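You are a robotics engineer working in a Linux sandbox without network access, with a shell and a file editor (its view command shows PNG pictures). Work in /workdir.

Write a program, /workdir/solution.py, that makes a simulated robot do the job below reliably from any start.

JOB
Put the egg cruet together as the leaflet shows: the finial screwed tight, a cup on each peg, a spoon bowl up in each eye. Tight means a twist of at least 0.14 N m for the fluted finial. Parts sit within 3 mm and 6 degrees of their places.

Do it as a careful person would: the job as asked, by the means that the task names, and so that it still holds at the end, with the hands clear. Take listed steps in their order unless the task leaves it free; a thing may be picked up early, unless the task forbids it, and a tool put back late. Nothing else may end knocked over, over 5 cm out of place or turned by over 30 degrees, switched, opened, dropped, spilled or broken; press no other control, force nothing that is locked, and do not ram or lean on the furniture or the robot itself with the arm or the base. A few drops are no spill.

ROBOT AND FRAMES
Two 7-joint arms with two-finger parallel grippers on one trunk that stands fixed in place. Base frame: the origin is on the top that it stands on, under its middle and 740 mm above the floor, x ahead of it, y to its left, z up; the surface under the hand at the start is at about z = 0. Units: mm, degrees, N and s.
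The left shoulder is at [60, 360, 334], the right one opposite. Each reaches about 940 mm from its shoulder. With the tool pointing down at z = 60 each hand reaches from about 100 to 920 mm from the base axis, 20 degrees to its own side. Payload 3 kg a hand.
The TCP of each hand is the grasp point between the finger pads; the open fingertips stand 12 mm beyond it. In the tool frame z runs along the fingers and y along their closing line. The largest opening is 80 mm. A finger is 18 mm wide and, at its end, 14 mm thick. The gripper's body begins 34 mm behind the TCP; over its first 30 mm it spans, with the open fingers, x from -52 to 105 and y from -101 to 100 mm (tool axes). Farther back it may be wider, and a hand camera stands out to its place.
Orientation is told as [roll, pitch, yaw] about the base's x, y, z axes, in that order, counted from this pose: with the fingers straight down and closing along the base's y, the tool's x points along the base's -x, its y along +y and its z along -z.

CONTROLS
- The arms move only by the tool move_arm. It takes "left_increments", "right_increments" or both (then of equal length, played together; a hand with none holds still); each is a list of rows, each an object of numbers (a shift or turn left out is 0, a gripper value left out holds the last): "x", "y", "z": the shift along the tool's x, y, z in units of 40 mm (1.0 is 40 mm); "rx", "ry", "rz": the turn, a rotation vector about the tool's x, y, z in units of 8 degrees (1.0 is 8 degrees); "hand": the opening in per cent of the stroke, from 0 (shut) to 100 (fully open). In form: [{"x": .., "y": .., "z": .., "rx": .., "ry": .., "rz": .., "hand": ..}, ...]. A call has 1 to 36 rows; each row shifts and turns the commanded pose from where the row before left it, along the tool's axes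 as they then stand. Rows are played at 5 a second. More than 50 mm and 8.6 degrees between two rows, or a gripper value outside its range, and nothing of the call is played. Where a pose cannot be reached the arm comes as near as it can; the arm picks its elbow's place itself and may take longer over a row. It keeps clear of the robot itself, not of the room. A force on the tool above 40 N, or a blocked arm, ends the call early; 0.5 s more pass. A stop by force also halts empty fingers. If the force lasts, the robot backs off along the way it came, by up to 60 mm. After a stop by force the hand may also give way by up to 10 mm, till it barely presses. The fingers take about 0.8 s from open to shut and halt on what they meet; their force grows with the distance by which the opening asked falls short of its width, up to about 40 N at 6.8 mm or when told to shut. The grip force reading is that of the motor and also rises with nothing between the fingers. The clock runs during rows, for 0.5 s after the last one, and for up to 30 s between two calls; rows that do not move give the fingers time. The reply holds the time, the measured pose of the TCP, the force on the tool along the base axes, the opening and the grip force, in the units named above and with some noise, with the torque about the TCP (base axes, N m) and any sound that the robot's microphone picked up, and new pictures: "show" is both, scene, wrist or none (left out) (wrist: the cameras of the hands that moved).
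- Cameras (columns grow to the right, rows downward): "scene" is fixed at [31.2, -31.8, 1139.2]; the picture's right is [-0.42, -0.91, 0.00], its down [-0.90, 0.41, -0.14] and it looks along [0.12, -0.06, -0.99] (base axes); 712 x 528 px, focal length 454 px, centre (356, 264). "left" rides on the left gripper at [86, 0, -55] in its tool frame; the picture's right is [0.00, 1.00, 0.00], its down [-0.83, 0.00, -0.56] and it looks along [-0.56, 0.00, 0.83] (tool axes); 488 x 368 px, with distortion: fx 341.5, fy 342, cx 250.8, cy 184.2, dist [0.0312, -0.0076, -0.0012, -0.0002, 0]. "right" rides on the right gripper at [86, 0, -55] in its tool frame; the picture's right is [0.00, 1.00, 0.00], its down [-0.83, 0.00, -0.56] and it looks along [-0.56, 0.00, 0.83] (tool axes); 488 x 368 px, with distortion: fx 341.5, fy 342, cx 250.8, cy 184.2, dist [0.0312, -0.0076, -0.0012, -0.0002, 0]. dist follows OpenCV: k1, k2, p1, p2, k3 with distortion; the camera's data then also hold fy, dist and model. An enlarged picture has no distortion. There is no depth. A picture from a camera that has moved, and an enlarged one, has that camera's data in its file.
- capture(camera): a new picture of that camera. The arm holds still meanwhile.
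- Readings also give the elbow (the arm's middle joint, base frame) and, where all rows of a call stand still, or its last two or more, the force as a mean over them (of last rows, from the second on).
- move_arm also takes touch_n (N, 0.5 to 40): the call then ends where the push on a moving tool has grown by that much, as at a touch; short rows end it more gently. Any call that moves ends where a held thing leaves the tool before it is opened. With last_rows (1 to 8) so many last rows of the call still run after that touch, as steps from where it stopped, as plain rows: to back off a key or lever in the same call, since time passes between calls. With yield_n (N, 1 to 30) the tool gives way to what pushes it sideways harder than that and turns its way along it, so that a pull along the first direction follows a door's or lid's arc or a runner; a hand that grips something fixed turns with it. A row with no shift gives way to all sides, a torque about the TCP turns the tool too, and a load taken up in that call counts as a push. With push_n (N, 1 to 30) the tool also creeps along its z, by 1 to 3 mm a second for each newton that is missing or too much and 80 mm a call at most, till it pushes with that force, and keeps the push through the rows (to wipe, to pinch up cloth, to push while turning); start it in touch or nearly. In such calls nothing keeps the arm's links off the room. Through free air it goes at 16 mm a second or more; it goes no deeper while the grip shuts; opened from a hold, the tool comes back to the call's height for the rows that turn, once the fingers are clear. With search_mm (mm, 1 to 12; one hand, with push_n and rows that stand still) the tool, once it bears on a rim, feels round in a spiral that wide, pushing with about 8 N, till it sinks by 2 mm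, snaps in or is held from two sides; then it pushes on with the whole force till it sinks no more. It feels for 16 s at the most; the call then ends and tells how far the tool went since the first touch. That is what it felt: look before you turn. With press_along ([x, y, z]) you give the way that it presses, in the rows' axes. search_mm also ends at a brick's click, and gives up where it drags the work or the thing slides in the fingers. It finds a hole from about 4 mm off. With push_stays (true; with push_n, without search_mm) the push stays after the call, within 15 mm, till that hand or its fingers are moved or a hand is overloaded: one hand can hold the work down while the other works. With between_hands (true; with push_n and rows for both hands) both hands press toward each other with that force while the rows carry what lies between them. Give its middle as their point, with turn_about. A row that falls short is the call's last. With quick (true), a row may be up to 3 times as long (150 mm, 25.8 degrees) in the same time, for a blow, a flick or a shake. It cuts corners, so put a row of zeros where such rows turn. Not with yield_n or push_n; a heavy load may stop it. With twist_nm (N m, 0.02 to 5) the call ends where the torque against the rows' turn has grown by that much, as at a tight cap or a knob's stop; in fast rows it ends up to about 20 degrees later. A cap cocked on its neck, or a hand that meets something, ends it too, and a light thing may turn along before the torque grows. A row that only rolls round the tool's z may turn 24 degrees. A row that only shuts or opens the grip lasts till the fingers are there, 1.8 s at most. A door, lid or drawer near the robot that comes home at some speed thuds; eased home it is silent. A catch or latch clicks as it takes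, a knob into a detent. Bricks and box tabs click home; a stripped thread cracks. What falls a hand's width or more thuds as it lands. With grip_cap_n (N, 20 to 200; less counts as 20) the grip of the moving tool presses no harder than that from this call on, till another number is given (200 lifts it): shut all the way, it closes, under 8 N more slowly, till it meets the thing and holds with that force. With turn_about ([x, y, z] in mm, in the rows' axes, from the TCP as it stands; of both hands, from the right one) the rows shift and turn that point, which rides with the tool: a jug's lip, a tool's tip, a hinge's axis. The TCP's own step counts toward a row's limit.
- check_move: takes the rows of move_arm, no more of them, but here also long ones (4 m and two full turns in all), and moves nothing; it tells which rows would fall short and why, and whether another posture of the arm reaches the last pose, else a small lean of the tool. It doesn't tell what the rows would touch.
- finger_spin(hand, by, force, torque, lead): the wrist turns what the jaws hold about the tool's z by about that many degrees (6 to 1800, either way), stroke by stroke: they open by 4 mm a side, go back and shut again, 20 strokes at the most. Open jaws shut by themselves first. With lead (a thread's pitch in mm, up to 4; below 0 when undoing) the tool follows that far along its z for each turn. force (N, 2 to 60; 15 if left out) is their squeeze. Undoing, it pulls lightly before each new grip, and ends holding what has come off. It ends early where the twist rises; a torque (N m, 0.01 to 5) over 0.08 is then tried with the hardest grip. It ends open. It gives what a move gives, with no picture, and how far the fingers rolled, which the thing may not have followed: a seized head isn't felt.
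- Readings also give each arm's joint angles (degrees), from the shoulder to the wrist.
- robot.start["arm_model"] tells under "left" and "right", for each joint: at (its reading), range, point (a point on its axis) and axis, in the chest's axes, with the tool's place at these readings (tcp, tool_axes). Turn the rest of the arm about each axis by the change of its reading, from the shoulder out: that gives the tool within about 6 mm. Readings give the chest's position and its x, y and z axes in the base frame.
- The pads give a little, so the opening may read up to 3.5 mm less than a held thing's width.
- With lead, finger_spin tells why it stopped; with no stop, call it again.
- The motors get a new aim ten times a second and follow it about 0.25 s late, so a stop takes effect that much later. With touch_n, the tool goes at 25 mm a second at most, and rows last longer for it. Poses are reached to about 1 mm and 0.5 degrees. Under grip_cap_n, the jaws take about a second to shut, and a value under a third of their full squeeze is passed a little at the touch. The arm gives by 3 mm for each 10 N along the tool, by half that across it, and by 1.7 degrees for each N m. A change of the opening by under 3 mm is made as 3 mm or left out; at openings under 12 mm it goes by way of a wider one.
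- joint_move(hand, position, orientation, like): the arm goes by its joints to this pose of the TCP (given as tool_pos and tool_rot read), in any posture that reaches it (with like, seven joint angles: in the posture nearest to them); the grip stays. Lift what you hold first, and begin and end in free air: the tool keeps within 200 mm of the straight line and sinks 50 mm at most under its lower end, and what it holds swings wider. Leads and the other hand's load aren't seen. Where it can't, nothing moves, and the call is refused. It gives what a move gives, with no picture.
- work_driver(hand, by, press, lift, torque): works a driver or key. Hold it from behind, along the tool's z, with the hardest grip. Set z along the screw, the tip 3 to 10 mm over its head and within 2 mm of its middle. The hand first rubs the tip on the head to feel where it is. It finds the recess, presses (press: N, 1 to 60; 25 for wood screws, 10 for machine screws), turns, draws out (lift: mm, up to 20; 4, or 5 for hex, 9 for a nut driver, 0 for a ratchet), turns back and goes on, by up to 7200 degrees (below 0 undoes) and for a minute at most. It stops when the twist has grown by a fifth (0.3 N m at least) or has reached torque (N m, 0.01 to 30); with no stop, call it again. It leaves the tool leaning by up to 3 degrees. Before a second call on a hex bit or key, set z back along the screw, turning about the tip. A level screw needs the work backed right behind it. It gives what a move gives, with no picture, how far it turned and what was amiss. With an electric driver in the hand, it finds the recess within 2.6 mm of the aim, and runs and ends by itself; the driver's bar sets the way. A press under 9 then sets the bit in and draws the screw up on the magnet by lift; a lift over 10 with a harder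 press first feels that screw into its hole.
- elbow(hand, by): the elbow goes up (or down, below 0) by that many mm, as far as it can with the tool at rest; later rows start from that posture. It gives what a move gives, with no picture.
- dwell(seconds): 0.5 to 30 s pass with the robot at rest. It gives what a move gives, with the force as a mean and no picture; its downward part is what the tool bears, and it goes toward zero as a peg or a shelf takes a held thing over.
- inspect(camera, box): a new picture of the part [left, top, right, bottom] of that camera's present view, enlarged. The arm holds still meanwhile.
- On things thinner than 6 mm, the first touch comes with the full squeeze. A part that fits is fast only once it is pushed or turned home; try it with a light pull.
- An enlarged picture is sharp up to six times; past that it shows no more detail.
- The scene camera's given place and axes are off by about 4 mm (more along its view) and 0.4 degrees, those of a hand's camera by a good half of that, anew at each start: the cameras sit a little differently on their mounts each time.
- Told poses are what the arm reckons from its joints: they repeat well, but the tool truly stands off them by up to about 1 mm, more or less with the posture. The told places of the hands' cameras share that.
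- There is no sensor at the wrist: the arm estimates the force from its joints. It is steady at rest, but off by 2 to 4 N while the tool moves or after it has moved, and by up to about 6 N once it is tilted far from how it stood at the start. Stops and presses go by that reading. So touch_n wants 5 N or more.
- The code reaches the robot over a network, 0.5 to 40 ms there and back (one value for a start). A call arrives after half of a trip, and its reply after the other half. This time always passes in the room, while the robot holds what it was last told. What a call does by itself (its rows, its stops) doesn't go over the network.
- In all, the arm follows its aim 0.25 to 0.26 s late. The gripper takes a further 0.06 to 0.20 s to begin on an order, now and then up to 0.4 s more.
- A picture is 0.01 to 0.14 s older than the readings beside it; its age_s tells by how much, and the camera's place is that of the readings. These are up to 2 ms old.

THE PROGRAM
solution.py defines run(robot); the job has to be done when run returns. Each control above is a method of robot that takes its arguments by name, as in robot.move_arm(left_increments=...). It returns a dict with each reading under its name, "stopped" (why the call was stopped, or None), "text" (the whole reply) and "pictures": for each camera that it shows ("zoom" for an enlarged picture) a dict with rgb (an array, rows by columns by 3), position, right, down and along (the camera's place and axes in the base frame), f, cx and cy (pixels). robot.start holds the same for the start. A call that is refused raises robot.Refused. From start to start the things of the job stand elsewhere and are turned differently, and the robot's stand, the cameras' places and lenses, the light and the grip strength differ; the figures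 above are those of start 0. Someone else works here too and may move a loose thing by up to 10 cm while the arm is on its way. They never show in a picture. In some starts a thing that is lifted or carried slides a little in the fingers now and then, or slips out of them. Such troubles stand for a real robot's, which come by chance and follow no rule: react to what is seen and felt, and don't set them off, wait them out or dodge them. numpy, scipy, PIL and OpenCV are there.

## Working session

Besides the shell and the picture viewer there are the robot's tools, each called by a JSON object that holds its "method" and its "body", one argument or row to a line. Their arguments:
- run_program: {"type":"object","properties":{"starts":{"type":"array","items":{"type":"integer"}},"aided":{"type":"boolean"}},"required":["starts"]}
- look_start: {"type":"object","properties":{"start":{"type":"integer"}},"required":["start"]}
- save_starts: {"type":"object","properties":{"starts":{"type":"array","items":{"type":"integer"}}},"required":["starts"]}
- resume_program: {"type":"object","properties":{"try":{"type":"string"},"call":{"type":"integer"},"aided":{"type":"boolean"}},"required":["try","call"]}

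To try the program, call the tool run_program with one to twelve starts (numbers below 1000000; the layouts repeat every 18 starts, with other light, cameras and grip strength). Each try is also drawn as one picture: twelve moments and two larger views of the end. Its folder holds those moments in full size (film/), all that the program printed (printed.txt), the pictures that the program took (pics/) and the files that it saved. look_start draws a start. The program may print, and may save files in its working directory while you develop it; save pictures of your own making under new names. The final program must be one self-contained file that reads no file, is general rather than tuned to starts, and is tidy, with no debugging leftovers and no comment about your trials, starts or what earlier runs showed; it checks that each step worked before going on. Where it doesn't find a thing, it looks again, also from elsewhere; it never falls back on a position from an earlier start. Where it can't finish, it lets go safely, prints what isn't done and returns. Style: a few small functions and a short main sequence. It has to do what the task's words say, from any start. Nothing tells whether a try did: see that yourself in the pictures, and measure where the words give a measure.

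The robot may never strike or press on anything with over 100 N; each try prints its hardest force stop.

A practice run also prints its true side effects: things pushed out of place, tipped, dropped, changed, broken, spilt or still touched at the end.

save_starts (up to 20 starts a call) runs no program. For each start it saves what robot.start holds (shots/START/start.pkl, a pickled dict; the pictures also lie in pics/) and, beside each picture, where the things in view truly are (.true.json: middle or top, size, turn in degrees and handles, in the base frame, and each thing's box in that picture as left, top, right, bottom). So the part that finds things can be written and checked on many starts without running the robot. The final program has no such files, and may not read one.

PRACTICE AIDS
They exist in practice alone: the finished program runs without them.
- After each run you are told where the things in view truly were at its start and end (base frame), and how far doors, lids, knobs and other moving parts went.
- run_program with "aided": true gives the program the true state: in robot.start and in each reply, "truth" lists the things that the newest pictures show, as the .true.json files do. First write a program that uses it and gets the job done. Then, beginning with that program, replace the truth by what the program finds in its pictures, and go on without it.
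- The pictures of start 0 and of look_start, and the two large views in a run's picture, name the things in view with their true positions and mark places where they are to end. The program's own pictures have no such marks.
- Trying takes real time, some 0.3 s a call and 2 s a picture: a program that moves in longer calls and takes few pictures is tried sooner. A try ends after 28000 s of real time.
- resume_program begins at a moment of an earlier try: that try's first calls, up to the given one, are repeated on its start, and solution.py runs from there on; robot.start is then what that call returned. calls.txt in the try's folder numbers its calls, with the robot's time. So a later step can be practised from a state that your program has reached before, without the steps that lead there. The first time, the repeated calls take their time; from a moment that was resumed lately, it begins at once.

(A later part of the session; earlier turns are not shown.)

```bash
cd /workdir && cat src/g_scene.py src/h_plan.py
```

```text
# ---------------------------------------------------------------- what stands where

class Thing:
    def __init__(self, kind, frame):
        self.kind, self.frame, self.shape, self.seat = kind, frame, SHAPES[kind], None

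    @property
    def middle(self):
        return apply(self.frame, self.shape.height / 2 * UP)

    @property
    def lies(self):
        return bool(lean(self.frame) > 30)


class Scene:
    """The things that were seen, and the room that they leave for an arm."""

    def __init__(self):
        self.things, self.lost = [], []

    def all(self, *kinds):
        return [thing for thing in self.things if thing.kind in kinds]

    def loose(self, *kinds):
        return [thing for thing in self.all(*kinds) if thing.seat is None]

    def lacks_any(self):
        return any(len(self.all(kind)) < count for kind, count in COUNTS.items())

    def drop(self, thing):
        """Forget a thing, and note the place as one to search from."""
        self.things.remove(thing)
        self.lost.append(thing.middle * [1, 1, 0])

    def overlaps(self, new):
        """Whether a part would stand where a loose one is known to be."""
        return any(np.linalg.norm((old.middle - new.middle)[:2]) < 0.7 * (old.shape.radius + new.shape.radius)
                   for old in self.loose(*RESTING))

    def free_holes(self, without=None):
        holes = [self.one("board").frame @ hole for hole in RACK_HOLES]
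        spoons = [spoon for spoon in self.all("spoon") if spoon is not without]
        return [hole for hole in holes if all(apart(hole, spoon.frame) > 10 for spoon in spoons)]

    def one(self, kind):
        return max(self.all(kind), key=lambda thing: thing.seat is not None, default=None)

    def floor(self, points, margin=0.0):
        """The height of the table, the board or the tray under the points."""
        if not self.one("board"):
            return np.full(np.shape(points)[:-1], BOARD_TOP)
        local = apply(inverse(self.one("board").frame), points)
        on_board = (np.abs(local[..., :2]) < np.add(BOARD_HALF, margin)).all(-1)
        return BOARD_TOP * on_board + TRAY_FLOOR * (np.hypot(local[..., 0], local[..., 1]) < 106 + margin)

    def space(self, without=None):
        return Space(self, [thing for thing in self.things if thing is not without])


class Space:
    """Some things as a cloud of points."""
    NEAR = np.array([(-80, -130, -260), (135, 130, 40)])

    def __init__(self, scene, things):
        self.scene = scene
        self.cloud = np.vstack([-1e3 * UP] + [apply(thing.frame, thing.shape.skin) for thing in things])
        self.tall, self.tree = self.cloud[self.cloud[:, 2] > 50][::3], cKDTree(self.cloud)

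    def round_hand(self, tool, gap):
        """The least gap to the hand; the fingertips may come nearer to things than its body."""
        local = apply(inverse(tool), self.cloud[np.abs(self.cloud[:, 1] - tool[1, 3]) < 280])
        local = local[((local > self.NEAR[0]) & (local < self.NEAR[1])).all(1)]
        fingers, body = apply(tool, corners(finger_boxes(gap))), apply(tool, corners(PALM))
        ends = apply(tool, TOOL_RODS)
        return min(2 * box_distance(local, finger_boxes(gap)) + 1, box_distance(local, PALM),
                   rod_distance(local, TOOL_RODS, TOOL_RADII),
                   8 * (fingers[..., 2] - self.scene.floor(fingers, 1)).min(),
                   (body[..., 2] - self.scene.floor(body, 5)).min(),
                   (ends[..., 2] - self.scene.floor(ends, 15) - TOOL_RADII[:, None]).min())

    def round_arm(self, chain, angles):
        return rod_distance(self.tall, chain.links(angles)[2:], LINK_RADII[2:])

    def round_thing(self, shape, frame):
        return self.tree.query(apply(frame, shape.hull[::3]), distance_upper_bound=60)[0].min()


# ---------------------------------------------------------------- planning grasps and ways

class Grip:
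    """A way to hold a part: the frames between the pads, its width there, and the hand's tilts by preference."""

    def __init__(self, frames, width, slack, tilts, lowest=0.0, release=3.2):
        self.frames, self.tilts, self.lowest = frames, tilts, lowest
        self.width, self.open, self.released = width, width + 2 * slack, width + 2 * release


TILTS = (45, 38, 52, 30, 15, 0, -15, -30, -38, -45, -52, 60, -60, 70, 80, -70)
STEEP_TILTS = (90, -90, 105, -105, 120, -120, 135, -135)
SKEWS = np.array([0, 10, -10, 20, -20])
GRIPS = {"rest": [Grip([shift(z=26)], 18.6, 6, (47, 52, 42), DISH_FLOOR)],
         "column": [Grip([shift(z=22)], 22, 9, (52, 45, 60, 38, 70, 80))],
         "carrier": [Grip([shift(z=9) @ turn("z", 30)], 71, 4.5, TILTS, release=4.5)],
         "collar": [Grip([shift(z=8)], 18.6, 9, TILTS)],
         "finial": [Grip([shift(z=21)], 25, 9, TILTS)],
         "cup": [Grip([shift(z=49)], 43, 8, TILTS)],
         "spoon": [Grip([shift(1, 0, 102) @ turn("z", side) for side in (90, 270)], 4.7, 9, (15, 30, 0, -15, -30)),
                   Grip([shift(z=98) @ turn("z", side) for side in (0, 180)], 19.4, 6, TILTS[:8])]}
SPINS = {"carrier": range(0, 360, 60), "spoon": (0,)}
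REVERSIBLE = ("column", "carrier", "collar")


def all_grips(thing):
    """For just moving a part: its usual grips with any tilt, and one across the ends of a part that lies."""
    grips = [Grip(grip.frames, grip.width, (grip.open - grip.width) / 2, TILTS + STEEP_TILTS, grip.lowest)
             for grip in GRIPS[thing.kind]]
    if thing.lies and thing.shape.height < 60:
        to_rim = shift(z=12.5 * (thing.kind == "cup"))
        ends = [shift(z=thing.shape.height / 2) @ turn("x", side) @ to_rim for side in (90, -90)]
        grips.append(Grip(ends, thing.shape.height, 7, (0,)))
    return grips


class Stop:
    """A pose of the tool with its joint angles and its cost."""

    def __init__(self, tool=None, angles=None, cost=np.inf):
        self.tool, self.angles, self.cost = tool, angles, cost


def above(hand, stop, height):
    tool = raised(stop.tool, height)
    return Stop(tool, hand.chain.follow(stop.angles, tool[None], 20, 1.0)[0][0])


def stop_at(hand, tool):
    return Stop(tool, hand.chain.postures(tool[None])[0][0])


def crowding(gap):
    return max(12 - gap, 0) ** 2 / 25 if gap > 1 else np.inf


def best_stop(hand, space, tools, gap, extra=0.0, heights=(0, 15, 35, 60, 100, 150), bound=np.inf):
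    """Of these poses, each come to from above, the one that leaves the most room and strains the arm least."""
    if bound <= 0 or not len(tools):
        return Stop()
    tools = np.array(tools)
    angles, costs = hand.chain.postures(tools)
    costs, best = costs + extra, Stop(cost=bound)
    for refused in hand.refused:
        costs += 8 * np.exp(-np.square((tools - refused)[:, :3] @ [0, 0, -200, 1] / 60).sum(1))
        costs[np.abs(tools - refused).max((1, 2)) < 0.1] = np.inf
    for index in np.argsort(costs):
        if costs[index] >= best.cost:
            break
        cost = costs[index]
        for height in heights:
            if cost < best.cost:
                cost = max(cost, costs[index] + crowding(space.round_hand(raised(tools[index], height), gap)))
        if cost < best.cost:
            cost += crowding(space.round_arm(hand.chain, angles[index]) / 3)
            cost += 2 * crowding(hand.round_robot(tools[index], angles[index]) / 4)
        if cost < best.cost:
            best = Stop(tools[index], angles[index], cost)
    return best if best.tool is not None else Stop()


def alike(kind, frames):
    """The frames with every turn that leaves a part of this kind as it was."""
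    return [frame @ turn("z", spin) for frame in frames for spin in SPINS.get(kind, range(0, 360, 15))]


def grasps(thing, grip, tilt):
    """For each way to hold the thing with this tilt: its frame in the tool's, and the tool's poses that give that.

    A thing that lies may be come to askew; the closing fingers turn it straight.
    """
    tips, flipped = np.array([(-9, 0, 12), (9, 0, 12)]), shift(z=thing.shape.height) @ turn("x", 180)
    for end, middle in product([np.eye(4), flipped][:1 + (thing.kind in REVERSIBLE)], grip.frames):
        grasp = middle @ turn("y", tilt) @ DOWN @ shift(z=-3)
        frames = [frame for frame in alike(thing.kind, [thing.frame @ end])
                  if abs((frame @ grasp)[2, 1]) < 0.15 and (frame @ grasp)[2, 2] < -0.45]
        if frames and not thing.lies:
            grasp = raised(grasp, max(0, grip.lowest + 1.5 - apply(grasp, tips)[:, 2].min()))
            yield inverse(grasp), [frame @ grasp for frame in frames]
        for frame in frames * thing.lies:
            lowest = max((frame @ middle)[2, 3] - 7.5, apply(frame, thing.shape.hull)[:, 2].min() + 0.9)
            tool = raised(frame @ grasp, lowest - apply(frame @ grasp, tips)[:, 2].min())
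            yield inverse(tool) @ frame, [pose(tool[:3, 3], (turn("z", skew) @ tool)[:3, :3]) for skew in SKEWS]


class Plan:
    """Which hand takes a thing how, and where it lets go."""

    def __init__(self, thing=None, hand=None, grip=None, hold=None, pick=None, place=None, cost=np.inf):
        self.thing, self.hand, self.grip, self.hold = thing, hand, grip, hold
        self.pick, self.place, self.cost = pick, place, cost


def plan_place(space, hand, kind, grip, hold, goals, bound=np.inf):
    tools = np.array(alike(kind, goals)) @ inverse(hold)
    tools = tools[(tools[:, 2, 2] < 0.1) & (np.abs(tools[:, 2, 1]) < 0.35)]
    return best_stop(hand, space, tools, grip.released, bound=bound)


def plan_transfer(scene, hands, thing, goals, bound=np.inf, grips=None):
    """The cheapest way, if any, to take the thing and let go of it at one of the goals."""
    before, after, best = scene.space(), scene.space(without=thing), Plan(cost=bound)
    skew_costs = np.abs(SKEWS) / 3 if thing.lies else 0.0
    for grip in grips or GRIPS[thing.kind]:
        tilts = grip.tilts
        if thing.lies:
            tilts = sorted(tilts, key=lambda tilt: abs(abs(tilt) - 64) + 10 * (tilt < 0))
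        for rank, tilt in enumerate(tilts):
            for (hold, tools), hand in product(grasps(thing, grip, tilt), hands):
                cost = 0.15 * rank
                pick = best_stop(hand, before, tools, grip.open, skew_costs, bound=best.cost - cost)
                if pick.cost < np.inf:
                    place = plan_place(after, hand, thing.kind, grip, hold, goals, best.cost - cost - pick.cost)
                    if place.cost < np.inf:
                        best = Plan(thing, hand, grip, hold, pick, place, cost + pick.cost + place.cost)
    return best


def clearings(scene, thing):
    """The ways for the thing to rest at the roomiest spots on the board, or for a spoon in a free hole of a rack."""
    if thing.kind == "spoon":
        return scene.free_holes(thing)
    spots = apply(scene.one("board").frame, lattice((100, 340, 0, 0, 0, 0), [20] * 6)[:, :3])
    cloud = scene.space(thing).cloud
    room = cKDTree(cloud[cloud[:, 2] > BOARD_TOP + 1, :2]).query(spots[:, :2])[0]
    return [shift(*spot) @ turn("z", yaw) @ resting(thing.kind, tilt) for spot in peaks(spots, room, 70, 3)
            for tilt in RESTING[thing.kind] for yaw in (range(0, 360, 60) if tilt % 180 else (0,))]


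def cost_if(scene, hands, thing, goals, moved, frame, bound=np.inf):
    """What it would cost to take the thing to one of the goals if it, or another thing, stood in that frame."""
    known, moved.frame = moved.frame, frame
    cost = plan_transfer(scene, hands, thing, goals, bound).cost
    moved.frame = known
    return cost


def viewpoint(space, hand, target, distance, slants=(0, 15, 30), sides=range(0, 360, 30), rolls=range(0, 360, 30)):
    """A stop whose camera looks at the target from that far, slanted from the vertical as little as may be."""
    choices = [(slant, side, roll) for slant in slants for side in (sides if slant else (0,)) for roll in rolls]
    tools = [shift(*target) @ turn("z", side) @ turn("y", slant) @ turn("z", roll - side - 90) @ shift(z=distance)
             @ turn("x", 180) @ inverse(hand.mount) for slant, side, roll in choices]
    extra = np.array([slants.index(slant) + 0.02 * rolls.index(roll) for slant, _, roll in choices])
    return best_stop(hand, space, tools, 100, extra, (0, 60))


def way_up(hand, stop, height, outward):
    """Tool poses and joint angles from over the stop up to the height; they can lead away from the robot's body."""
    low = raised(stop.tool, max(0, min(height, 130) - stop.tool[2, 3]))
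    rise = np.array([outward * max(0, 300 - low[0, 3]), 0, max(0, height - low[2, 3])])
    tools = np.array([shift(*share * rise) @ low for share in np.linspace(0, 1, 2 + int(rise[0] / 50))])
    return tools, hand.chain.follow(stop.angles, tools, 20, 1.0)[0]


def room_along(space, hand, tools, angles, gap):
    room = min(min(space.round_hand(tool, gap), space.round_arm(hand.chain, step)) for tool, step in zip(tools, angles))
    return min([room] + [space.round_thing(hand.held.shape, tool @ hand.hold) for tool in tools if hand.held])


def routes(space, hand, end, lowest, gap):
    """Ways up, across by the joints, and down to the end with that opening; the roomy and low ones come first."""
    start = Stop(hand.tool, hand.angles)
    tight, near_body = [], min(start.tool[0, 3], end.tool[0, 3]) < 270
    for height, outward in product(np.arange(lowest, 450, 30), (0, 1) if near_body else (0,)):
        (up, up_angles), (down, down_angles) = (way_up(hand, stop, height, outward) for stop in (start, end))
        ends = np.clip([up_angles[-1], down_angles[-1]], hand.chain.low + 0.12, hand.chain.high - 0.12)
        angles = np.linspace(*ends, 3 + int(np.abs(ends[1] - ends[0]) @ [8, 8, 4, 8, 3, 3, 2]))
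        across = hand.chain.forward(angles)[0]
        room = min(room_along(space, hand, [*up[1:-1], *across], [*up_angles[1:-1], *angles], hand.gap),
                   room_along(space, hand, down[1:], down_angles[1:], gap),
                   *(hand.round_robot(*step) for step in zip(across[1:-1], angles[1:-1])))
        way = [*up[:-1], *across], angles[-1], [*down[-2::-1], end.tool]
        if room >= 18:
            yield way
        elif room >= 5:
            tight.append((room, way))
    yield from (way for _, way in sorted(tight, key=lambda entry: -entry[0]))
```

```bash
cd /workdir && cat src/i_find.py src/j_cell.py
```

```text
# ---------------------------------------------------------------- finding things

RESTING = {"rest": (0,), "column": (0, 90), "carrier": (0,), "collar": (0, 90), "finial": (0, 90), "cup": (0, 83, 180)}
LEAST_SHARE = {"rest": 0.48, "column": 0.48, "carrier": 0.5, "collar": 0.6, "finial": 0.45, "cup": 0.55,
               "spoon": 0.5, "bowl": 0.6}
LEAST_EVIDENCE = {"rest": 58, "column": 22, "carrier": 135, "collar": 31, "finial": 16, "cup": 78}


def resting(kind, tilt):
    """The frame of a part that rests on z = 0 with that tilt and its middle over the origin."""
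    frame = turn("y", tilt) @ shift(z=-SHAPES[kind].height / 2)
    return raised(frame, -apply(frame, SHAPES[kind].hull)[:, 2].min())


def hide(view, things, grow=2.0):
    """Disregard these things, with a margin (mm), in the view."""
    for thing in things:
        for piece in thing.shape.pieces:
            view.block(apply(thing.frame, piece), grow * view.scale(thing.middle))


def hide_surroundings(view, scene, hands, reach):
    """Disregard the robot, the board's corners, the stand, the leaflet and what lies beyond that reach of the board."""
    for foot, radius in [((0, 0, 0), 68)] + [(hand.chain.shoulder * [1, 1, 0], 92) for hand in hands]:
        view.block(np.vstack([foot + (radius - 0.05 * z) * ring(radius, 20) + z * UP for z in range(0, 350, 40)]))
    board = scene.one("board").frame
    for x, y in product((-1, 1), repeat=2):
        view.block(apply(board, 12 * ring(12, 10) + (x * BOARD_HALF[0], y * BOARD_HALF[1], -4)))
    for side, axis in product((-1, 1), range(2)):
        beyond = lattice((1500, 1500, 0, 0, 0, 0), [50] * 6)[:, :3]
        beyond[:, axis] = side * (np.abs(beyond[:, axis]) + BOARD_HALF[axis] + reach)
        view.block(apply(board, beyond))
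    hide(view, scene.all("board", "stand", "leaflet"), 5)


def refit(views, thing, span, step=0.8):
    """Fit a loose part anew within the span (mm) of where it was thought to be."""
    pivot = shift(*thing.middle) @ turn("z", heading(thing.frame[:, 2]) * thing.lies)
    swing = 8 if thing.lies or thing.kind in SPINS else 0
    slack = (30, 30, 0.3, 0, 3, 20) if thing.lies else (30, 30, 0.1, 0, 0, 3 * swing)
    return locate(views, thing.shape, thing.frame, pivot, (span, span, 0, 0, 0, swing), slack, step, 2)


def refit_in_rack(view, spoon):
    """Fit the bowl of a spoon that stands in a rack; where it is not seen as expected, it may have turned."""
    def fit(yaw, slack):
        frame = spoon.frame @ turn("z", yaw)
        return locate([view], SHAPES["bowl"], frame, frame @ shift(z=RACK_TOP / 2), (1, 1, 0, 3, 3, 0),
                      (1, 1, 0.2, 3, 3, slack))

    best = fit(0, 2)
    if best.share < 0.68:
        turned = max((fit(yaw, 10) for yaw in range(0, 360, 20)), key=lambda other: other.evidence)
        best = turned if turned.share > max(best.share + 0.08, 0.65) else best
    return best


def right_tone(view, thing):
    """Whether the black collar looks dark, and the cream column light."""
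    columns, rows = np.clip(view.project(apply(thing.frame, thing.shape.skin)), 0, view.size - 1).astype(int).T
    tone = np.median(view.rgb[rows, columns].max(1)) / np.median(view.rgb.max(2))
    return {"collar": tone < 0.85, "column": tone > 0.85}.get(thing.kind, True)


def identify(view, scene, point, span=30):
    """The part, in any way that it can rest, that best explains the edges near the point; or None."""
    twists, guesses = lattice((span, span, 0, 0, 0, 0), [2] * 6), []
    pivot = shift(*point[:2], scene.floor(point))
    for kind, tilt in [(kind, tilt) for kind in RESTING for tilt in RESTING[kind]]:
        yaws = range(0, 360, 12) if tilt % 180 else range(0, SPINS[kind][1], 6) if kind in SPINS else (0,)
        frames = [pivot @ turn("z", yaw) @ resting(kind, tilt) for yaw in yaws]
        scores = np.array([rough_scores(view, SHAPES[kind], frame, pivot, twists, 1.5) for frame in frames])
        which, where = np.unravel_index(scores.argmax(), scores.shape)
        guesses.append((scores.max(), Thing(kind, twist(twists[where]) @ frames[which])))
    best, most = None, 0
    for _, thing in sorted(guesses, key=lambda guess: -guess[0])[:6]:
        height = thing.middle[2] + scene.floor(thing.middle) - pivot[2, 3]
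        thing.frame = shift(*view.ground(view.project(thing.middle), height) - thing.middle) @ thing.frame
        fit = refit([view], thing, 2.5)
        thing.frame = fit.frame
        if (fit.evidence > max(most, LEAST_EVIDENCE[thing.kind]) and fit.share > LEAST_SHARE[thing.kind]
                and fit.shown > 0.6 and right_tone(view, thing) and not scene.overlaps(thing)):
            best, most = thing, fit.evidence
    return best


# ---------------------------------------------------------------- moving about and looking

class Cell:
    """The two hands and the scene that they work in; one hand is parked while the other works."""

    def __init__(self, robot):
        self.robot, self.scene = robot, Scene()
        self.hands = [Hand(robot, side) for side in ("left", "right")]
        self.active, self.surveys = self.hands[1], 0

    def traverse(self, hand, stop, lowest, gap=80):
        """Take the first way to the stop that the arm's own check agrees with; empty fingers arrive with that gap."""
        gap = hand.gap if hand.held else gap
        for across, angles, down in islice(routes(self.scene.space(hand.held), hand, stop, lowest, gap), 10):
            if hand.can_reach(*across, *down):
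                hand.go(*across, rest=0)
                if not hand.held and np.abs(hand.angles - angles).max() > 0.35:
                    with suppress(self.robot.Refused):
                        hand.swing_to(across[-1], angles)
                if not hand.held:
                    hand.open(gap)
                return hand.go(*down, rest=3)
        raise NoWay(f"no free way for the {hand.side} hand")

    def park(self, hand):
        if apart(hand.tool, hand.parking) > 20:
            self.traverse(hand, stop_at(hand, hand.parking), 380)

    def travel(self, hand, stop, lowest=240, gap=80):
        self.park(self.hands[hand is self.hands[0]])
        self.active = hand
        self.traverse(hand, stop, lowest, gap)

    def approach(self, hand, stop, height, lowest=240, gap=80):
        """Go to that height over the stop; tells whether the arm got there and could go on down."""
        hand.refused.append(stop.tool)
        with suppress(NoWay):
            self.travel(hand, above(hand, stop, height), lowest, gap)
            if not height or hand.can_reach(stop.tool):
                hand.refused.pop()
                return True
        return False

    def open_up(self, hand):
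        """Open the empty fingers as far as there is room, for a free view."""
        space = self.scene.space()
        free = list(takewhile(lambda gap: space.round_hand(hand.tool, gap) > 12, np.linspace(hand.gap, 80, 9)))
        hand.open(max(free, default=hand.gap))

    def go_and_view(self, point, distance, **options):
        """Bring a camera, that of the working hand if it can, to look at the point; gives its hand."""
        for hand in 2 * sorted(self.hands, key=lambda hand: hand is not self.active):
            stop = viewpoint(self.scene.space(), hand, point, distance, **options)
            if stop.cost < 3 and self.approach(hand, stop, 0, 240 if self.scene.one("leaflet") else 380):
                return hand
        raise NoWay("there is no place to look from")

    def find_stand(self):
        """Find the stand and the board that it stands on."""
        for y in (0, -250, 250):
            view, guess = self.go_and_view((350, y, 0), 520, rolls=(0, 180)).look(), shift(350, y, BOARD_TOP)
            fit = locate([view], SHAPES["stand"], guess, guess, (160, 280, 0, 0, 0, 0), (50, 50, 3, 0, 0, 0), 4, 8)
            place = shift(*fit.frame[:2, 3], BOARD_TOP)
            board = locate([view], SHAPES["board"], place, place, (0, 0, 0, 0, 0, 30), (2, 2, 3, 0, 0, 20), 4)
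            if fit.share > 0.35 and board.share > 0.5:
                frame = place @ turn("z", heading(board.frame[:, 0]))
                self.scene.things += [Thing("stand", frame), Thing("board", frame)]
                return
        raise Trouble("the stand was not found")

    def set_up_camera(self, hand):
        """Learn how the hand's camera sits, from views of the stand; gives the stand's frame as this arm sees it."""
        stand, views = self.scene.one("stand").frame, []
        for side, height in ((-100, 285), (0, 185), (100, 235), (-50, 210), (50, 260)):
            side = side * np.sign(hand.chain.shoulder[1]) + heading(stand[:3, 3] - hand.chain.shoulder)
            tool = shift(*stand[:2, 3], height) @ turn("z", side) @ shift(x=-15) @ turn("y", 12) @ DOWN
            self.travel(hand, stop_at(hand, tool), 240 if views else 380)
            views.append(hand.look())
            if len(views) >= 3:
                with suppress(Trouble):
                    hand.mount_error, stand = calibrate(views, stand)
                    return stand
        raise Trouble(f"the {hand.side} camera could not be set up")

    def find_leaflet(self):
        """The leaflet stands behind the board, in the arms' way."""
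        board, views = self.scene.one("board"), []
        guess = board.frame @ shift(BOARD_HALF[0] + 70, 0, -BOARD_TOP)
        for y in (-130, 130, 0, 260, -260):
            views.append(self.go_and_view(apply(guess, (-90, y, 0)), 520, rolls=(180, 0, 150, 210)).look())
            views[-1].block(apply(board.frame, board.shape.hull), 3)
            fit = locate(views, SHAPES["leaflet"], guess, guess, (70, 150, 0, 0, 0, 20), (50, 50, 0, 0, 0.3, 10), 6, 6)
            if fit.share > 0.65 and len(views) > 1:
                self.scene.things.append(Thing("leaflet", fit.frame))
                return
        raise Trouble("the leaflet was not found")

    def set_up(self):
        self.scene = Scene()
        self.find_stand()
        frame = np.mean([self.set_up_camera(hand) for hand in self.hands[::-1]], axis=0)
        self.scene.one("stand").frame = self.scene.one("board").frame = frame
        self.scene.things += [Thing("spoon", hole) for hole in self.scene.free_holes()]
        self.find_leaflet()
        for _ in range(2):
            self.survey()

    def survey(self):
        """Look the whole table over; later rounds look from other places, more keenly, and only while parts lack."""
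        offset = np.array([(0, 0), (50, -150), (-50, 110)][self.surveys % 3])
        for place in ((100, -280), (-150, -280), (-150, 60), (-150, 400), (100, 400), (100, 60)):
            if self.scene.lacks_any():
                with suppress(Trouble):
                    self.look_over(apply(self.scene.one("board").frame, (*place + offset, 0)))
        self.surveys, self.scene.lost = self.surveys + 1, []

    def search(self):
        """Look for the parts that have gone from their places: near there first, then everywhere."""
        places, self.scene.lost = self.scene.lost, []
        for place in places:
            if self.scene.lacks_any():
                with suppress(Trouble):
                    self.look_over(place)
        if places and self.scene.lacks_any():
            self.survey()

    def look_over(self, point):
        """Bring the scene up to date round the point: forget the parts that are gone, and enter new ones."""
        hand, scene = self.go_and_view(point, 420, rolls=(0, 180, 30, -30, 150, 210, 90, -90)), self.scene
        view, loose = hand.look(), scene.loose(*RESTING)
        for spoon in [Thing("spoon", hole) for hole in scene.free_holes()]:
            if len(scene.all("spoon")) < COUNTS["spoon"] and view.shows(view.project(spoon.middle)):
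                scene.things += [spoon] * self.sees(hand, spoon)
        reach, contrast = (280, 0.055) if self.surveys and scene.lacks_any() else (170, 0.08)
        hide_surroundings(view, scene, self.hands, reach)
        hide(view, [thing for thing in scene.things if thing not in loose])
        for thing in sorted(loose, key=lambda thing: -thing.middle[2]):
            fit = Fit([view], thing.shape, thing.frame, 2.0)
            if fit.shown < 0.6 or fit.share > 0.55 or self.confirm(hand, thing):
                hide(view, [thing], 3)
        for _ in range(16):
            pixel, busy = view.busiest(8 * view.scale(point), contrast)
            if busy < (0.12 if scene.lacks_any() else 0.35):
                break
            spot = view.ground(pixel, scene.floor(view.ground(pixel, 25)) + 16)
            zoom = hand.look(spot[None], 60)
            hide_surroundings(zoom, scene, self.hands, reach)
            hide(zoom, scene.things, 0.5)
            view.block(spot + 18 * ring(18, 5))
            if thing := identify(zoom, scene, spot):
                scene.things.append(thing)
                hide(view, [thing], 3)

    def close_up(self, hand, thing, margin):
        """An enlarged view of the thing, without what stands before it."""
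        view = hand.look(apply(thing.frame, thing.shape.hull), margin)
        reach = np.linalg.norm(thing.middle - view.eye) - 15
        hide(view, [other for other in self.scene.all(*GRIPS) if np.linalg.norm(other.middle - view.eye) < reach], 0.5)
        return view

    def sees(self, hand, thing):
        """Look closely whether a loose part is near its known place; if so, fit it anew."""
        view = self.close_up(hand, thing, 14)
        kind, fit = ("bowl", refit_in_rack(view, thing)) if thing.kind == "spoon" else (thing.kind, refit([view], thing, 8))
        if seen := bool(fit.share > LEAST_SHARE[kind] - 0.07):
            thing.frame = fit.frame
        return seen

    def confirm(self, hand, thing):
        """Whether a loose part is still near its known place; else it is forgotten."""
        if not self.sees(hand, thing):
            self.scene.drop(thing)
        return thing in self.scene.things
```

```bash
cd /workdir && cat src/k_hands.py src/l_job.py
```

```text
# ---------------------------------------------------------------- taking and placing

SQUEEZE, HOVER = 20, 60
SLIDES = {"collar": 7, "spoon": 28}  # so far over its seat a threaded part may be let go, to spare the fingers room


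def choose_plan(cell, things, goals, bound, grips=None):
    """The best plan for any of the things that the arm's own check agrees with, or None; goes over the thing."""
    for _ in range(8):
        best = Plan(cost=bound)
        for thing in things:
            if best.cost > 2.5:
                plan = plan_transfer(cell.scene, cell.hands, thing, goals, best.cost, grips)
                best = plan if plan.thing else best
        if not best.thing:
            break
        if cell.approach(best.hand, best.pick, HOVER, gap=best.grip.open):
            return best
    return None


def gripped(hand):
    return max(1.5, hand.held_by.width - 5) < hand.gap < hand.held_by.width + 3


def check_grip(hand):
    if not gripped(hand):
        raise Trouble(f"the {hand.held.kind} is not in the fingers (opening {hand.gap} mm)")


def take(cell, plan):
    """From above the thing: look, go down, grip it and lift it."""
    hand, thing, known = plan.hand, plan.thing, plan.thing.frame
    cell.open_up(hand)
    if not cell.confirm(hand, thing):
        hand.refused.append(plan.pick.tool)
        raise Trouble(f"the {thing.kind} is not where it was seen")
    tool = thing.frame @ inverse(known) @ plan.pick.tool
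    if np.linalg.norm(untwist(inverse(tool) @ plan.pick.tool)[3:]) > 20:
        raise Trouble(f"the {thing.kind} has turned")
    if cell.scene.space().round_hand(tool, plan.grip.open) < 0.5:
        raise Trouble(f"there is no room for the fingers at the {thing.kind}")
    hand.open(plan.grip.open)
    hand.go(raised(tool, HOVER - 10), rest=0)
    if not hand.move(tool, stride=20, touch_n=9) and apart(hand.tool, tool) > 2:
        hand.refused.append(plan.pick.tool)
        raise Trouble(f"the fingers met something at the {thing.kind}")
    hand.settle(tool)
    hand.grip(0, SQUEEZE)
    hand.held, hand.hold, hand.held_by = thing, plan.hold, plan.grip
    check_grip(hand)
    hand.go(raised(tool, RACK_TOP + 12 if thing.kind == "spoon" else 25), stride=15)
    check_grip(hand)


def see_held(hand, also=(), caution=1.0):
    """A view of the held thing and its frame: near where it was thought to be, unless it has clearly slid."""
    check_grip(hand)
    shape = hand.held.shape
    view = hand.look(np.vstack([apply(hand.tool @ hand.hold, shape.hull), *also]), 8)
    frame, pivot = view.tool @ hand.hold, view.tool
    spans, slack = (6, 0, 6, 0, 12, 0), (3, 0.3, 3, 0.7, 4, 0.7)
    if hand.held.kind == "spoon":
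        pivot = pivot @ turn("y", np.degrees(np.arctan2(hand.hold[0, 2], hand.hold[2, 2])))
        spans, slack = (3, 0, 2, 6, 9, 10), (3, 0.7, 2, 5, 7, 7)
    usual = refine([view], shape, frame, pivot, np.divide(slack, 5 * caution), reach=1.2)
    slid = locate([view], shape, frame, pivot, spans, slack, 1.0, 4)
    deeper = abs((slid.frame - usual.frame)[:3, 3] @ view.camera[:3, 2])
    doubt = caution * (0.1 * abs(usual.evidence) + 6) + shape.spacing * (deeper / 2) ** 3
    fit = slid if slid.evidence > usual.evidence + doubt else usual
    return view, fit.frame if fit.share > LEAST_SHARE[hand.held.kind] - 0.1 else frame


def measure_hold(hand, caution=1.0):
    view, frame = see_held(hand, caution=caution)
    hand.hold = inverse(view.tool) @ frame


def gauge_spoon(cell, hand, seat):
    """Measure how the spoon sits in the fingers where its handle shows best: over the bare board, near the seat."""
    eye, board = (inverse(hand.hold) @ hand.mount)[:3, 3], cell.scene.one("board").frame
    places = np.array(list(product((0, 60, -60, 110), (-168, 168), range(-120, 121, 30))))
    tools = [shift(*apply(board, (x, y, 0))) @ turn("z", heading(seat[:, 0]) + yaw) @ shift(*eye * 110 / eye[2])
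             @ inverse(hand.hold) for x, y, yaw in places]
    detours = np.abs(places[:, 2]) / 60 + [apart(tool, hand.tool) / 200 for tool in tools]
    for _ in range(3):
        stop = best_stop(hand, cell.scene.space(hand.held), tools, hand.gap, detours, (0,))
        if stop.tool is not None and cell.approach(hand, stop, 0, 100):
            return measure_hold(hand, 0.2)
    measure_hold(hand)


def line_up(cell, hand, goals, clearance):
    """Bring the held thing right over one of the goals, just clear of its pin; gives that goal."""
    for _ in range(6):
        space = cell.scene.space(hand.held)
        stop = plan_place(space, hand, hand.held.kind, hand.held_by, hand.hold, goals)
        if stop.tool is None:
            raise Trouble(f"there is no way to place the {hand.held.kind} as it is held")
        if cell.approach(hand, stop, clearance + 16, 100):
            goal = stop.tool @ hand.hold
            if hand.held.kind != "spoon":
                measure_hold(hand)
            tool = goal @ inverse(hand.hold)
            if space.round_hand(tool, hand.held_by.released) > 1 and apart(tool, stop.tool) < 15:
                hand.settle(raised(tool, clearance + 6))
                return goal
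    raise Trouble(f"the {hand.held.kind} could not be lined up")


def lower(hand, goal, clearance):
    """Let the held thing down over its pin until it rests; tells whether it came down all the way."""
    tool, searches = goal @ inverse(hand.hold), 0
    while searches < 3:
        before = hand.tool[2, 3] - tool[2, 3]
        hand.move(raised(tool, -3), stride=5, touch_n=12)
        check_grip(hand)
        height = hand.tool[2, 3] - tool[2, 3]
        if height > 2.5 and (height > clearance - 4 or height > before - 3):
            hand.move(hand.aim, rest=3, push_n=10, search_mm=5, press_along=(-hand.tool[2, :3]).tolist())
            height, searches = hand.tool[2, 3] - tool[2, 3], searches + 1
        if height <= min(7, clearance / 2 + 0.5) or height > clearance - 2:
            return height < clearance - 1.5
        tool = shift(*hand.tool[:2, 3] - tool[:2, 3]) @ tool
    return False


def let_go(cell, hand, frame=None):
    """Open just enough and rise clear; the thing is then where it was held, or in that frame."""
    thing, hand.held = hand.held, None
    thing.frame = hand.tool @ hand.hold if frame is None else frame
    hand.grip(hand.held_by.released)
    hand.go(raised(hand.tool, HOVER), stride=15)
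    cell.open_up(hand)


def set_down(cell, hand, goals):
    """Lay the held thing on the board, or stand a spoon in a rack, at one of the goals."""
    if hand.held.kind == "spoon":
        return seat_spoon(cell, hand, goals, SHAPES["hole"], BOARD_TOP + RACK_TOP)
    tool = line_up(cell, hand, goals, 5) @ inverse(hand.hold)
    hand.move(raised(tool, -0.5), stride=3, touch_n=6)
    let_go(cell, hand)


def seat_on_pin(cell, hand, seats, pin_top):
    """Put the held part over the rod or a peg, down to one of the seats; gives that seat."""
    slide = SLIDES.get(hand.held.kind, 0)
    clearance = pin_top - seats[0][2, 3] - slide
    for _ in range(3):
        goal = line_up(cell, hand, [raised(seat, slide) for seat in seats], clearance)
        if lower(hand, goal, clearance):
            let_go(cell, hand)
            return raised(goal, -slide)
        hand.go(raised(hand.tool, clearance + 16 - (hand.tool @ hand.hold)[2, 3] + goal[2, 3]), stride=10)
    raise Trouble(f"the {hand.held.kind} does not go on")


def ways_to_socket(hand, socket, top):
    """The level ways to the socket's middle from the held spoon's handle: as that was gauged, and as it is seen now."""
    view, seen = see_held(hand, [top])
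    gauged, known = view.tool @ hand.hold, shift(*top - socket.height * UP)
    hide(view, [Thing("spoon", gauged)], 0.4)
    fit = locate([view], socket, known, known, (2.5, 2.5, 0, 0, 0, 0), (2, 2, 0.1, 0, 0, 0), 0.4)
    middle = (fit.frame if fit.share > 0.4 else known)[:3, 3]
    return [(middle - apply(spoon, max(0, top[2] - spoon[2, 3]) * UP))[:2] for spoon in (gauged, seen)]


def enter_socket(hand, socket, top, wary):
    """Aim the handle at the socket and put its end in; tells whether it is seen to be in. Else it is lifted out."""
    for limit in (0.5, 0.7, 0.9, 1.2):
        way, seen_way = ways_to_socket(hand, socket, top)
        if wary and np.linalg.norm(way - seen_way) > 2.5:
            return False
        if np.linalg.norm(way) < limit:
            break
        better = shift(*0.9 * way) @ hand.aim
        hand.go(raised(better, 8), better, stride=4, rest=3)
    start = hand.aim
    if hand.move(raised(start, top[2] - 13 - (hand.tool @ hand.hold)[2, 3]), stride=3, touch_n=8):
        if np.linalg.norm(ways_to_socket(hand, socket, top)[1]) < 4:
            return True
    hand.go(raised(start, 10), stride=10)
    return False


def seat_spoon(cell, hand, seats, socket, height):
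    """Stand the held spoon in one of the seats, through the socket that ends at that height; gives that seat."""
    space, drop = cell.scene.space(hand.held), min(SLIDES["spoon"], height - seats[0][2, 3] - 25)
    for attempt in range(5):
        gauge_spoon(cell, hand, seats[0])
        goal = line_up(cell, hand, [raised(seat, drop) for seat in seats], height - seats[0][2, 3] - drop)
        if enter_socket(hand, socket, np.r_[goal[:2, 3], height], wary=attempt == 0):
            seat, tip = raised(goal, -drop), (hand.aim @ hand.hold)[2, 3]
            tools = [raised(hand.aim, seat[2, 3] + left - tip) for left in np.linspace(min(4, drop), drop, 7)]
            free = [tool for tool in tools if space.round_hand(tool, hand.held_by.released) > 5]
            hand.move((free + tools[-1:])[0], stride=5, touch_n=8)
            let_go(cell, hand, seat)
            return seat
    raise Trouble("the spoon does not go in")


# ---------------------------------------------------------------- the job

STACK = ("rest", "column", "carrier", "collar", "finial")
SEATED_SHARE = {"rest": 0.25, "column": 0.4, "carrier": 0.4, "collar": 0.5, "finial": 0.37, "cup": 0.47, "bowl": 0.52}
THREAD, PITCH, TORQUES = 7.0, 1.25, (0.2, 0.2, 0.2, 0.2, 0.17, 0.17, 0.15)


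def free_seats(cell, kind):
    """The frames in which a part of this kind is still to be let go."""
    stand = cell.scene.one("stand").frame
    if kind in STACK:
        below = sum(SHAPES[part].height for part in STACK[:STACK.index(kind)])
        seats = [stand @ shift(z=TRAY_FLOOR + below + THREAD * (kind == "finial"))]
    elif kind == "cup":
        seats = [stand @ peg @ shift(z=TRAY_FLOOR) for peg in PEGS]
    else:
        carrier = shift(z=DISH_FLOOR - SHAPES["rest"].height - SHAPES["column"].height) @ cell.scene.one("carrier").frame
        seats = [carrier @ eye @ turn("z", 180) for eye in EYES]
    taken = [thing.seat for thing in cell.scene.all(kind) if thing.seat is not None]
    return [seat for seat in seats if all(np.linalg.norm((seat - other)[:2, 3]) > 12 for other in taken)]


def make_room(cell, thing, goals, bound):
    """Lay the thing where it is better to take, or else move the neighbour that is most in the way."""
    scene, cost = cell.scene, partial(cost_if, cell.scene, cell.hands, thing, goals)
    moves = [(thing, [frame for frame in clearings(scene, thing) if cost(thing, frame, 4) < 4])]
    without = {other: cost(other, shift(z=-500)) for other in scene.loose(*RESTING)
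               if 0 < apart(other.frame, thing.frame) < 170}
    neighbours = sorted(without, key=lambda other: (without[other], apart(other.frame, thing.frame)))
    for mover, frames in moves + [(other, clearings(scene, other)) for other in neighbours if without[other] <= bound]:
        if plan := frames and choose_plan(cell, [mover], frames, bound, all_grips(mover)):
            take(cell, plan)
            return set_down(cell, plan.hand, frames)


def choices(cell, kind):
    """Lists of goals to plan for, in turn; spoons go far from the right arm first."""
    goals = [raised(seat, SLIDES.get(kind, 0)) for seat in free_seats(cell, kind)]
    goals.sort(key=lambda goal: -np.linalg.norm(goal[:3, 3] - cell.hands[1].chain.shoulder))
    return [[goal] for goal in goals] if kind == "spoon" else [goals]


def fetch(cell, kind):
    """Find a loose part of this kind and pick it up; gives the place that the grip was chosen for."""
    for bound in (7, 7, *[np.inf] * 4):
        cell.search()
        if not cell.scene.loose(kind):
            cell.survey()
        if not cell.scene.loose(kind):
            raise Trouble(f"no loose {kind} was found")
        first = min(cell.scene.loose(kind), key=lambda t: (not t.lies, -round(t.middle[0] / 30), -t.middle[1]))
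        if kind != "spoon":
            with suppress(NoWay):
                cell.look_over(first.middle)
        if first in cell.scene.things:
            things = sorted(cell.scene.loose(kind), key=lambda thing: apart(thing.frame, first.frame))
            for goals in choices(cell, kind):
                if plan := choose_plan(cell, things, goals, bound):
                    take(cell, plan)
                    return plan.place.tool @ plan.hold
            make_room(cell, first, sum(choices(cell, kind), []), bound)
    raise Trouble(f"the {kind} could not be taken")


def seen_in_seat(cell, hand, thing, seat):
    """Look whether the part stands in this seat; if so, enter it there."""
    thing.frame, kind, swing = (seat, "bowl", 5) if thing.kind == "spoon" else (seat, thing.kind, 0)
    view, pivot = cell.close_up(hand, thing, 10), seat @ shift(z=58 if swing else 0)
    spans, slack = (2, 2, 0, swing, swing, 3 * swing), (2, 2, 0.5, 0.5 + swing, 0.5 + swing, 5 + swing)
    fit = locate([view], SHAPES[kind], seat, pivot, spans, slack)
    if fit.share < SEATED_SHARE[kind] or fit.shown < 0.3:
        return False
    thing.seat = seat
    if thing.kind == "carrier":
        thing.frame = shift(*seat[:3, 3]) @ turn("z", heading(fit.frame[:, 0]))
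    return True


def check_seated(cell, thing, seat):
    """Make sure that the part stands in its seat, if need be from other sides; else forget it."""
    outward = heading(seat[:3, 3] - cell.scene.one("stand").frame[:3, 3]) if thing.kind not in STACK else 180
    for side in (None, outward, outward + 60, outward - 60):
        with suppress(NoWay):
            hand = cell.active if side is None else cell.go_and_view(
                apply(seat, thing.shape.height / 2 * UP), 260, slants=(40, 25), sides=(side, side + 20, side - 20))
            if seen_in_seat(cell, hand, thing, seat):
                return
    cell.scene.drop(thing)
    raise Trouble(f"the {thing.kind} is not seen in its place")


def recover(cell):
    """After trouble: lay down what is still held, get clear, and see whether what slipped fell into its seat."""
    hand, thing = cell.active, cell.active.held
    if thing and gripped(hand):
        return set_down(cell, hand, clearings(cell.scene, thing))
    if thing:
        thing.frame, hand.held = hand.tool @ hand.hold, None
        hand.grip(max(hand.gap + 6, hand.held_by.released))
    hand.move(raised(hand.tool, np.clip(220 - hand.tool[2, 3], 0, 100)), stride=20)
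    cell.open_up(hand)
    if thing:
        seats = free_seats(cell, thing.kind)
        under = [seat for seat in seats if np.linalg.norm((seat - thing.frame)[:2, 3]) < 10]
        check_seated(cell, thing, under[0]) if under else cell.scene.drop(thing)


def put_in_place(cell, kind):
    """Take one part of this kind, unless it is in the hand already, to a free seat."""
    if not free_seats(cell, kind):
        return
    planned = None if cell.active.held else fetch(cell, kind)
    hand, thing, seats = cell.active, cell.active.held, free_seats(cell, kind)
    if thing.kind != kind:
        raise Trouble(f"the {thing.kind} is still in the hand")
    if kind == "spoon":
        seats = seats if planned is None else [min(seats, key=lambda seat: apart(seat, planned))]
        top = cell.scene.one("carrier").frame[2, 3] + SHAPES["eye"].height
        seat = seat_spoon(cell, hand, seats, SHAPES["eye"], top)
    else:
        seat = seat_on_pin(cell, hand, seats, BOARD_TOP + (PEG_TOP if kind == "cup" else ROD_TOP))
    check_seated(cell, thing, seat)
    if not free_seats(cell, kind):
        for mistaken in cell.scene.loose(kind):
            cell.scene.drop(mistaken)


def persist(cell, step, *arguments, tries=8):
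    """Do a step, and try it anew after trouble."""
    for left in reversed(range(tries)):
        try:
            return step(cell, *arguments)
        except (Trouble, cell.robot.Refused) as trouble:
            if not left:
                raise
            print(f"Trying anew: {trouble}")
            with suppress(Trouble, cell.robot.Refused):
                recover(cell)


def spin_finial(cell, degrees, torque):
    """Turn the finial by its flutes; tells whether that torque was reached."""
    finial, (grip,) = cell.scene.one("finial"), GRIPS["finial"]
    tools = [frame @ grip.frames[0] @ shift(z=2) @ DOWN for frame in alike("finial", [finial.frame])]
    for hand in 2 * sorted(cell.hands, key=lambda hand: hand is not cell.active):
        stop = best_stop(hand, cell.scene.space(), tools, grip.open)
        if stop.tool is not None and cell.approach(hand, stop, 45, 200, grip.open):
            break
    else:
        raise NoWay("the finial is out of reach")
    hand.go(stop.tool, stride=20, touch_n=8)
    hand.settle(stop.tool)
    hand.grip(0, 200)
    if abs(hand.gap - grip.width) > 3.5:
        raise Trouble("the finial is not between the fingers")
    lead = float(np.copysign(PITCH, degrees))
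    hand.read(cell.robot.finger_spin(hand=hand.side, by=degrees, force=15, torque=torque, lead=lead))
    hand.aim, tight = hand.tool, "rose to the torque" in (hand.reply["stopped"] or "")
    sunk = np.clip((finial.seat - finial.frame + stop.tool - hand.tool)[2, 3], 0, THREAD)
    finial.frame = raised(finial.seat, -sunk)
    hand.grip(grip.open)
    hand.go(raised(hand.tool, HOVER), stride=15)
    return tight


def finial_gap(cell):
    """Look from the side how far the finial stands over the collar, and how the carrier is turned."""
    finial, carrier = cell.scene.one("finial"), cell.scene.one("carrier")
    hand, middle = cell.go_and_view(finial.middle, 240, slants=(45, 35)), raised(finial.seat, -THREAD / 2)
    view = hand.look(np.vstack([apply(thing.frame, thing.shape.hull) for thing in (finial, carrier)]), 8)
    fit = locate([view], finial.shape, middle, middle, (0, 0, 5, 0, 0, 0), (0.3, 0.3, 8, 0.3, 0.3, 0))
    hide(view, cell.scene.all("collar", "finial"), 0.5)
    turned = locate([view], carrier.shape, carrier.frame, carrier.frame, (0, 0, 0, 0, 0, 28), (0.7, 0.7, 0.5, 0, 0, 20))
    if turned.share > LEAST_SHARE["carrier"] - 0.1:
        carrier.frame = shift(*carrier.frame[:3, 3]) @ turn("z", heading(turned.frame[:, 0]))
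    return (fit.frame - finial.seat)[2, 3] + THREAD


def tighten(cell):
    """Screw the finial down until it takes the torque; where it binds too high up, ease it back first."""
    finial = cell.scene.one("finial")
    for torque in TORQUES:
        if spin_finial(cell, 1500, torque):
            if min(finial_gap(cell), THREAD - apart(finial.frame, finial.seat)) < 2.5:
                finial.frame = raised(finial.seat, -THREAD)
                return
            spin_finial(cell, -400, 0.3)
    raise Trouble("the finial is not tight")


def run(robot):
    cell = Cell(robot)
    steps = [("finding the parts", Cell.set_up), *[(kind, put_in_place, kind) for kind in STACK], ("tightening", tighten),
             *[(kind, put_in_place, kind) for kind in ("cup", "spoon") for _ in range(COUNTS[kind])]]
    try:
        while steps:
            persist(cell, *steps[0][1:])
            steps.pop(0)
    except (Trouble, robot.Refused) as trouble:
        print(f"Giving up: {trouble}. Not done: {', '.join(step[0] for step in steps)}.")
        with suppress(Trouble, robot.Refused):
            recover(cell)
    with suppress(Trouble, robot.Refused):
        cell.park(cell.active)
```

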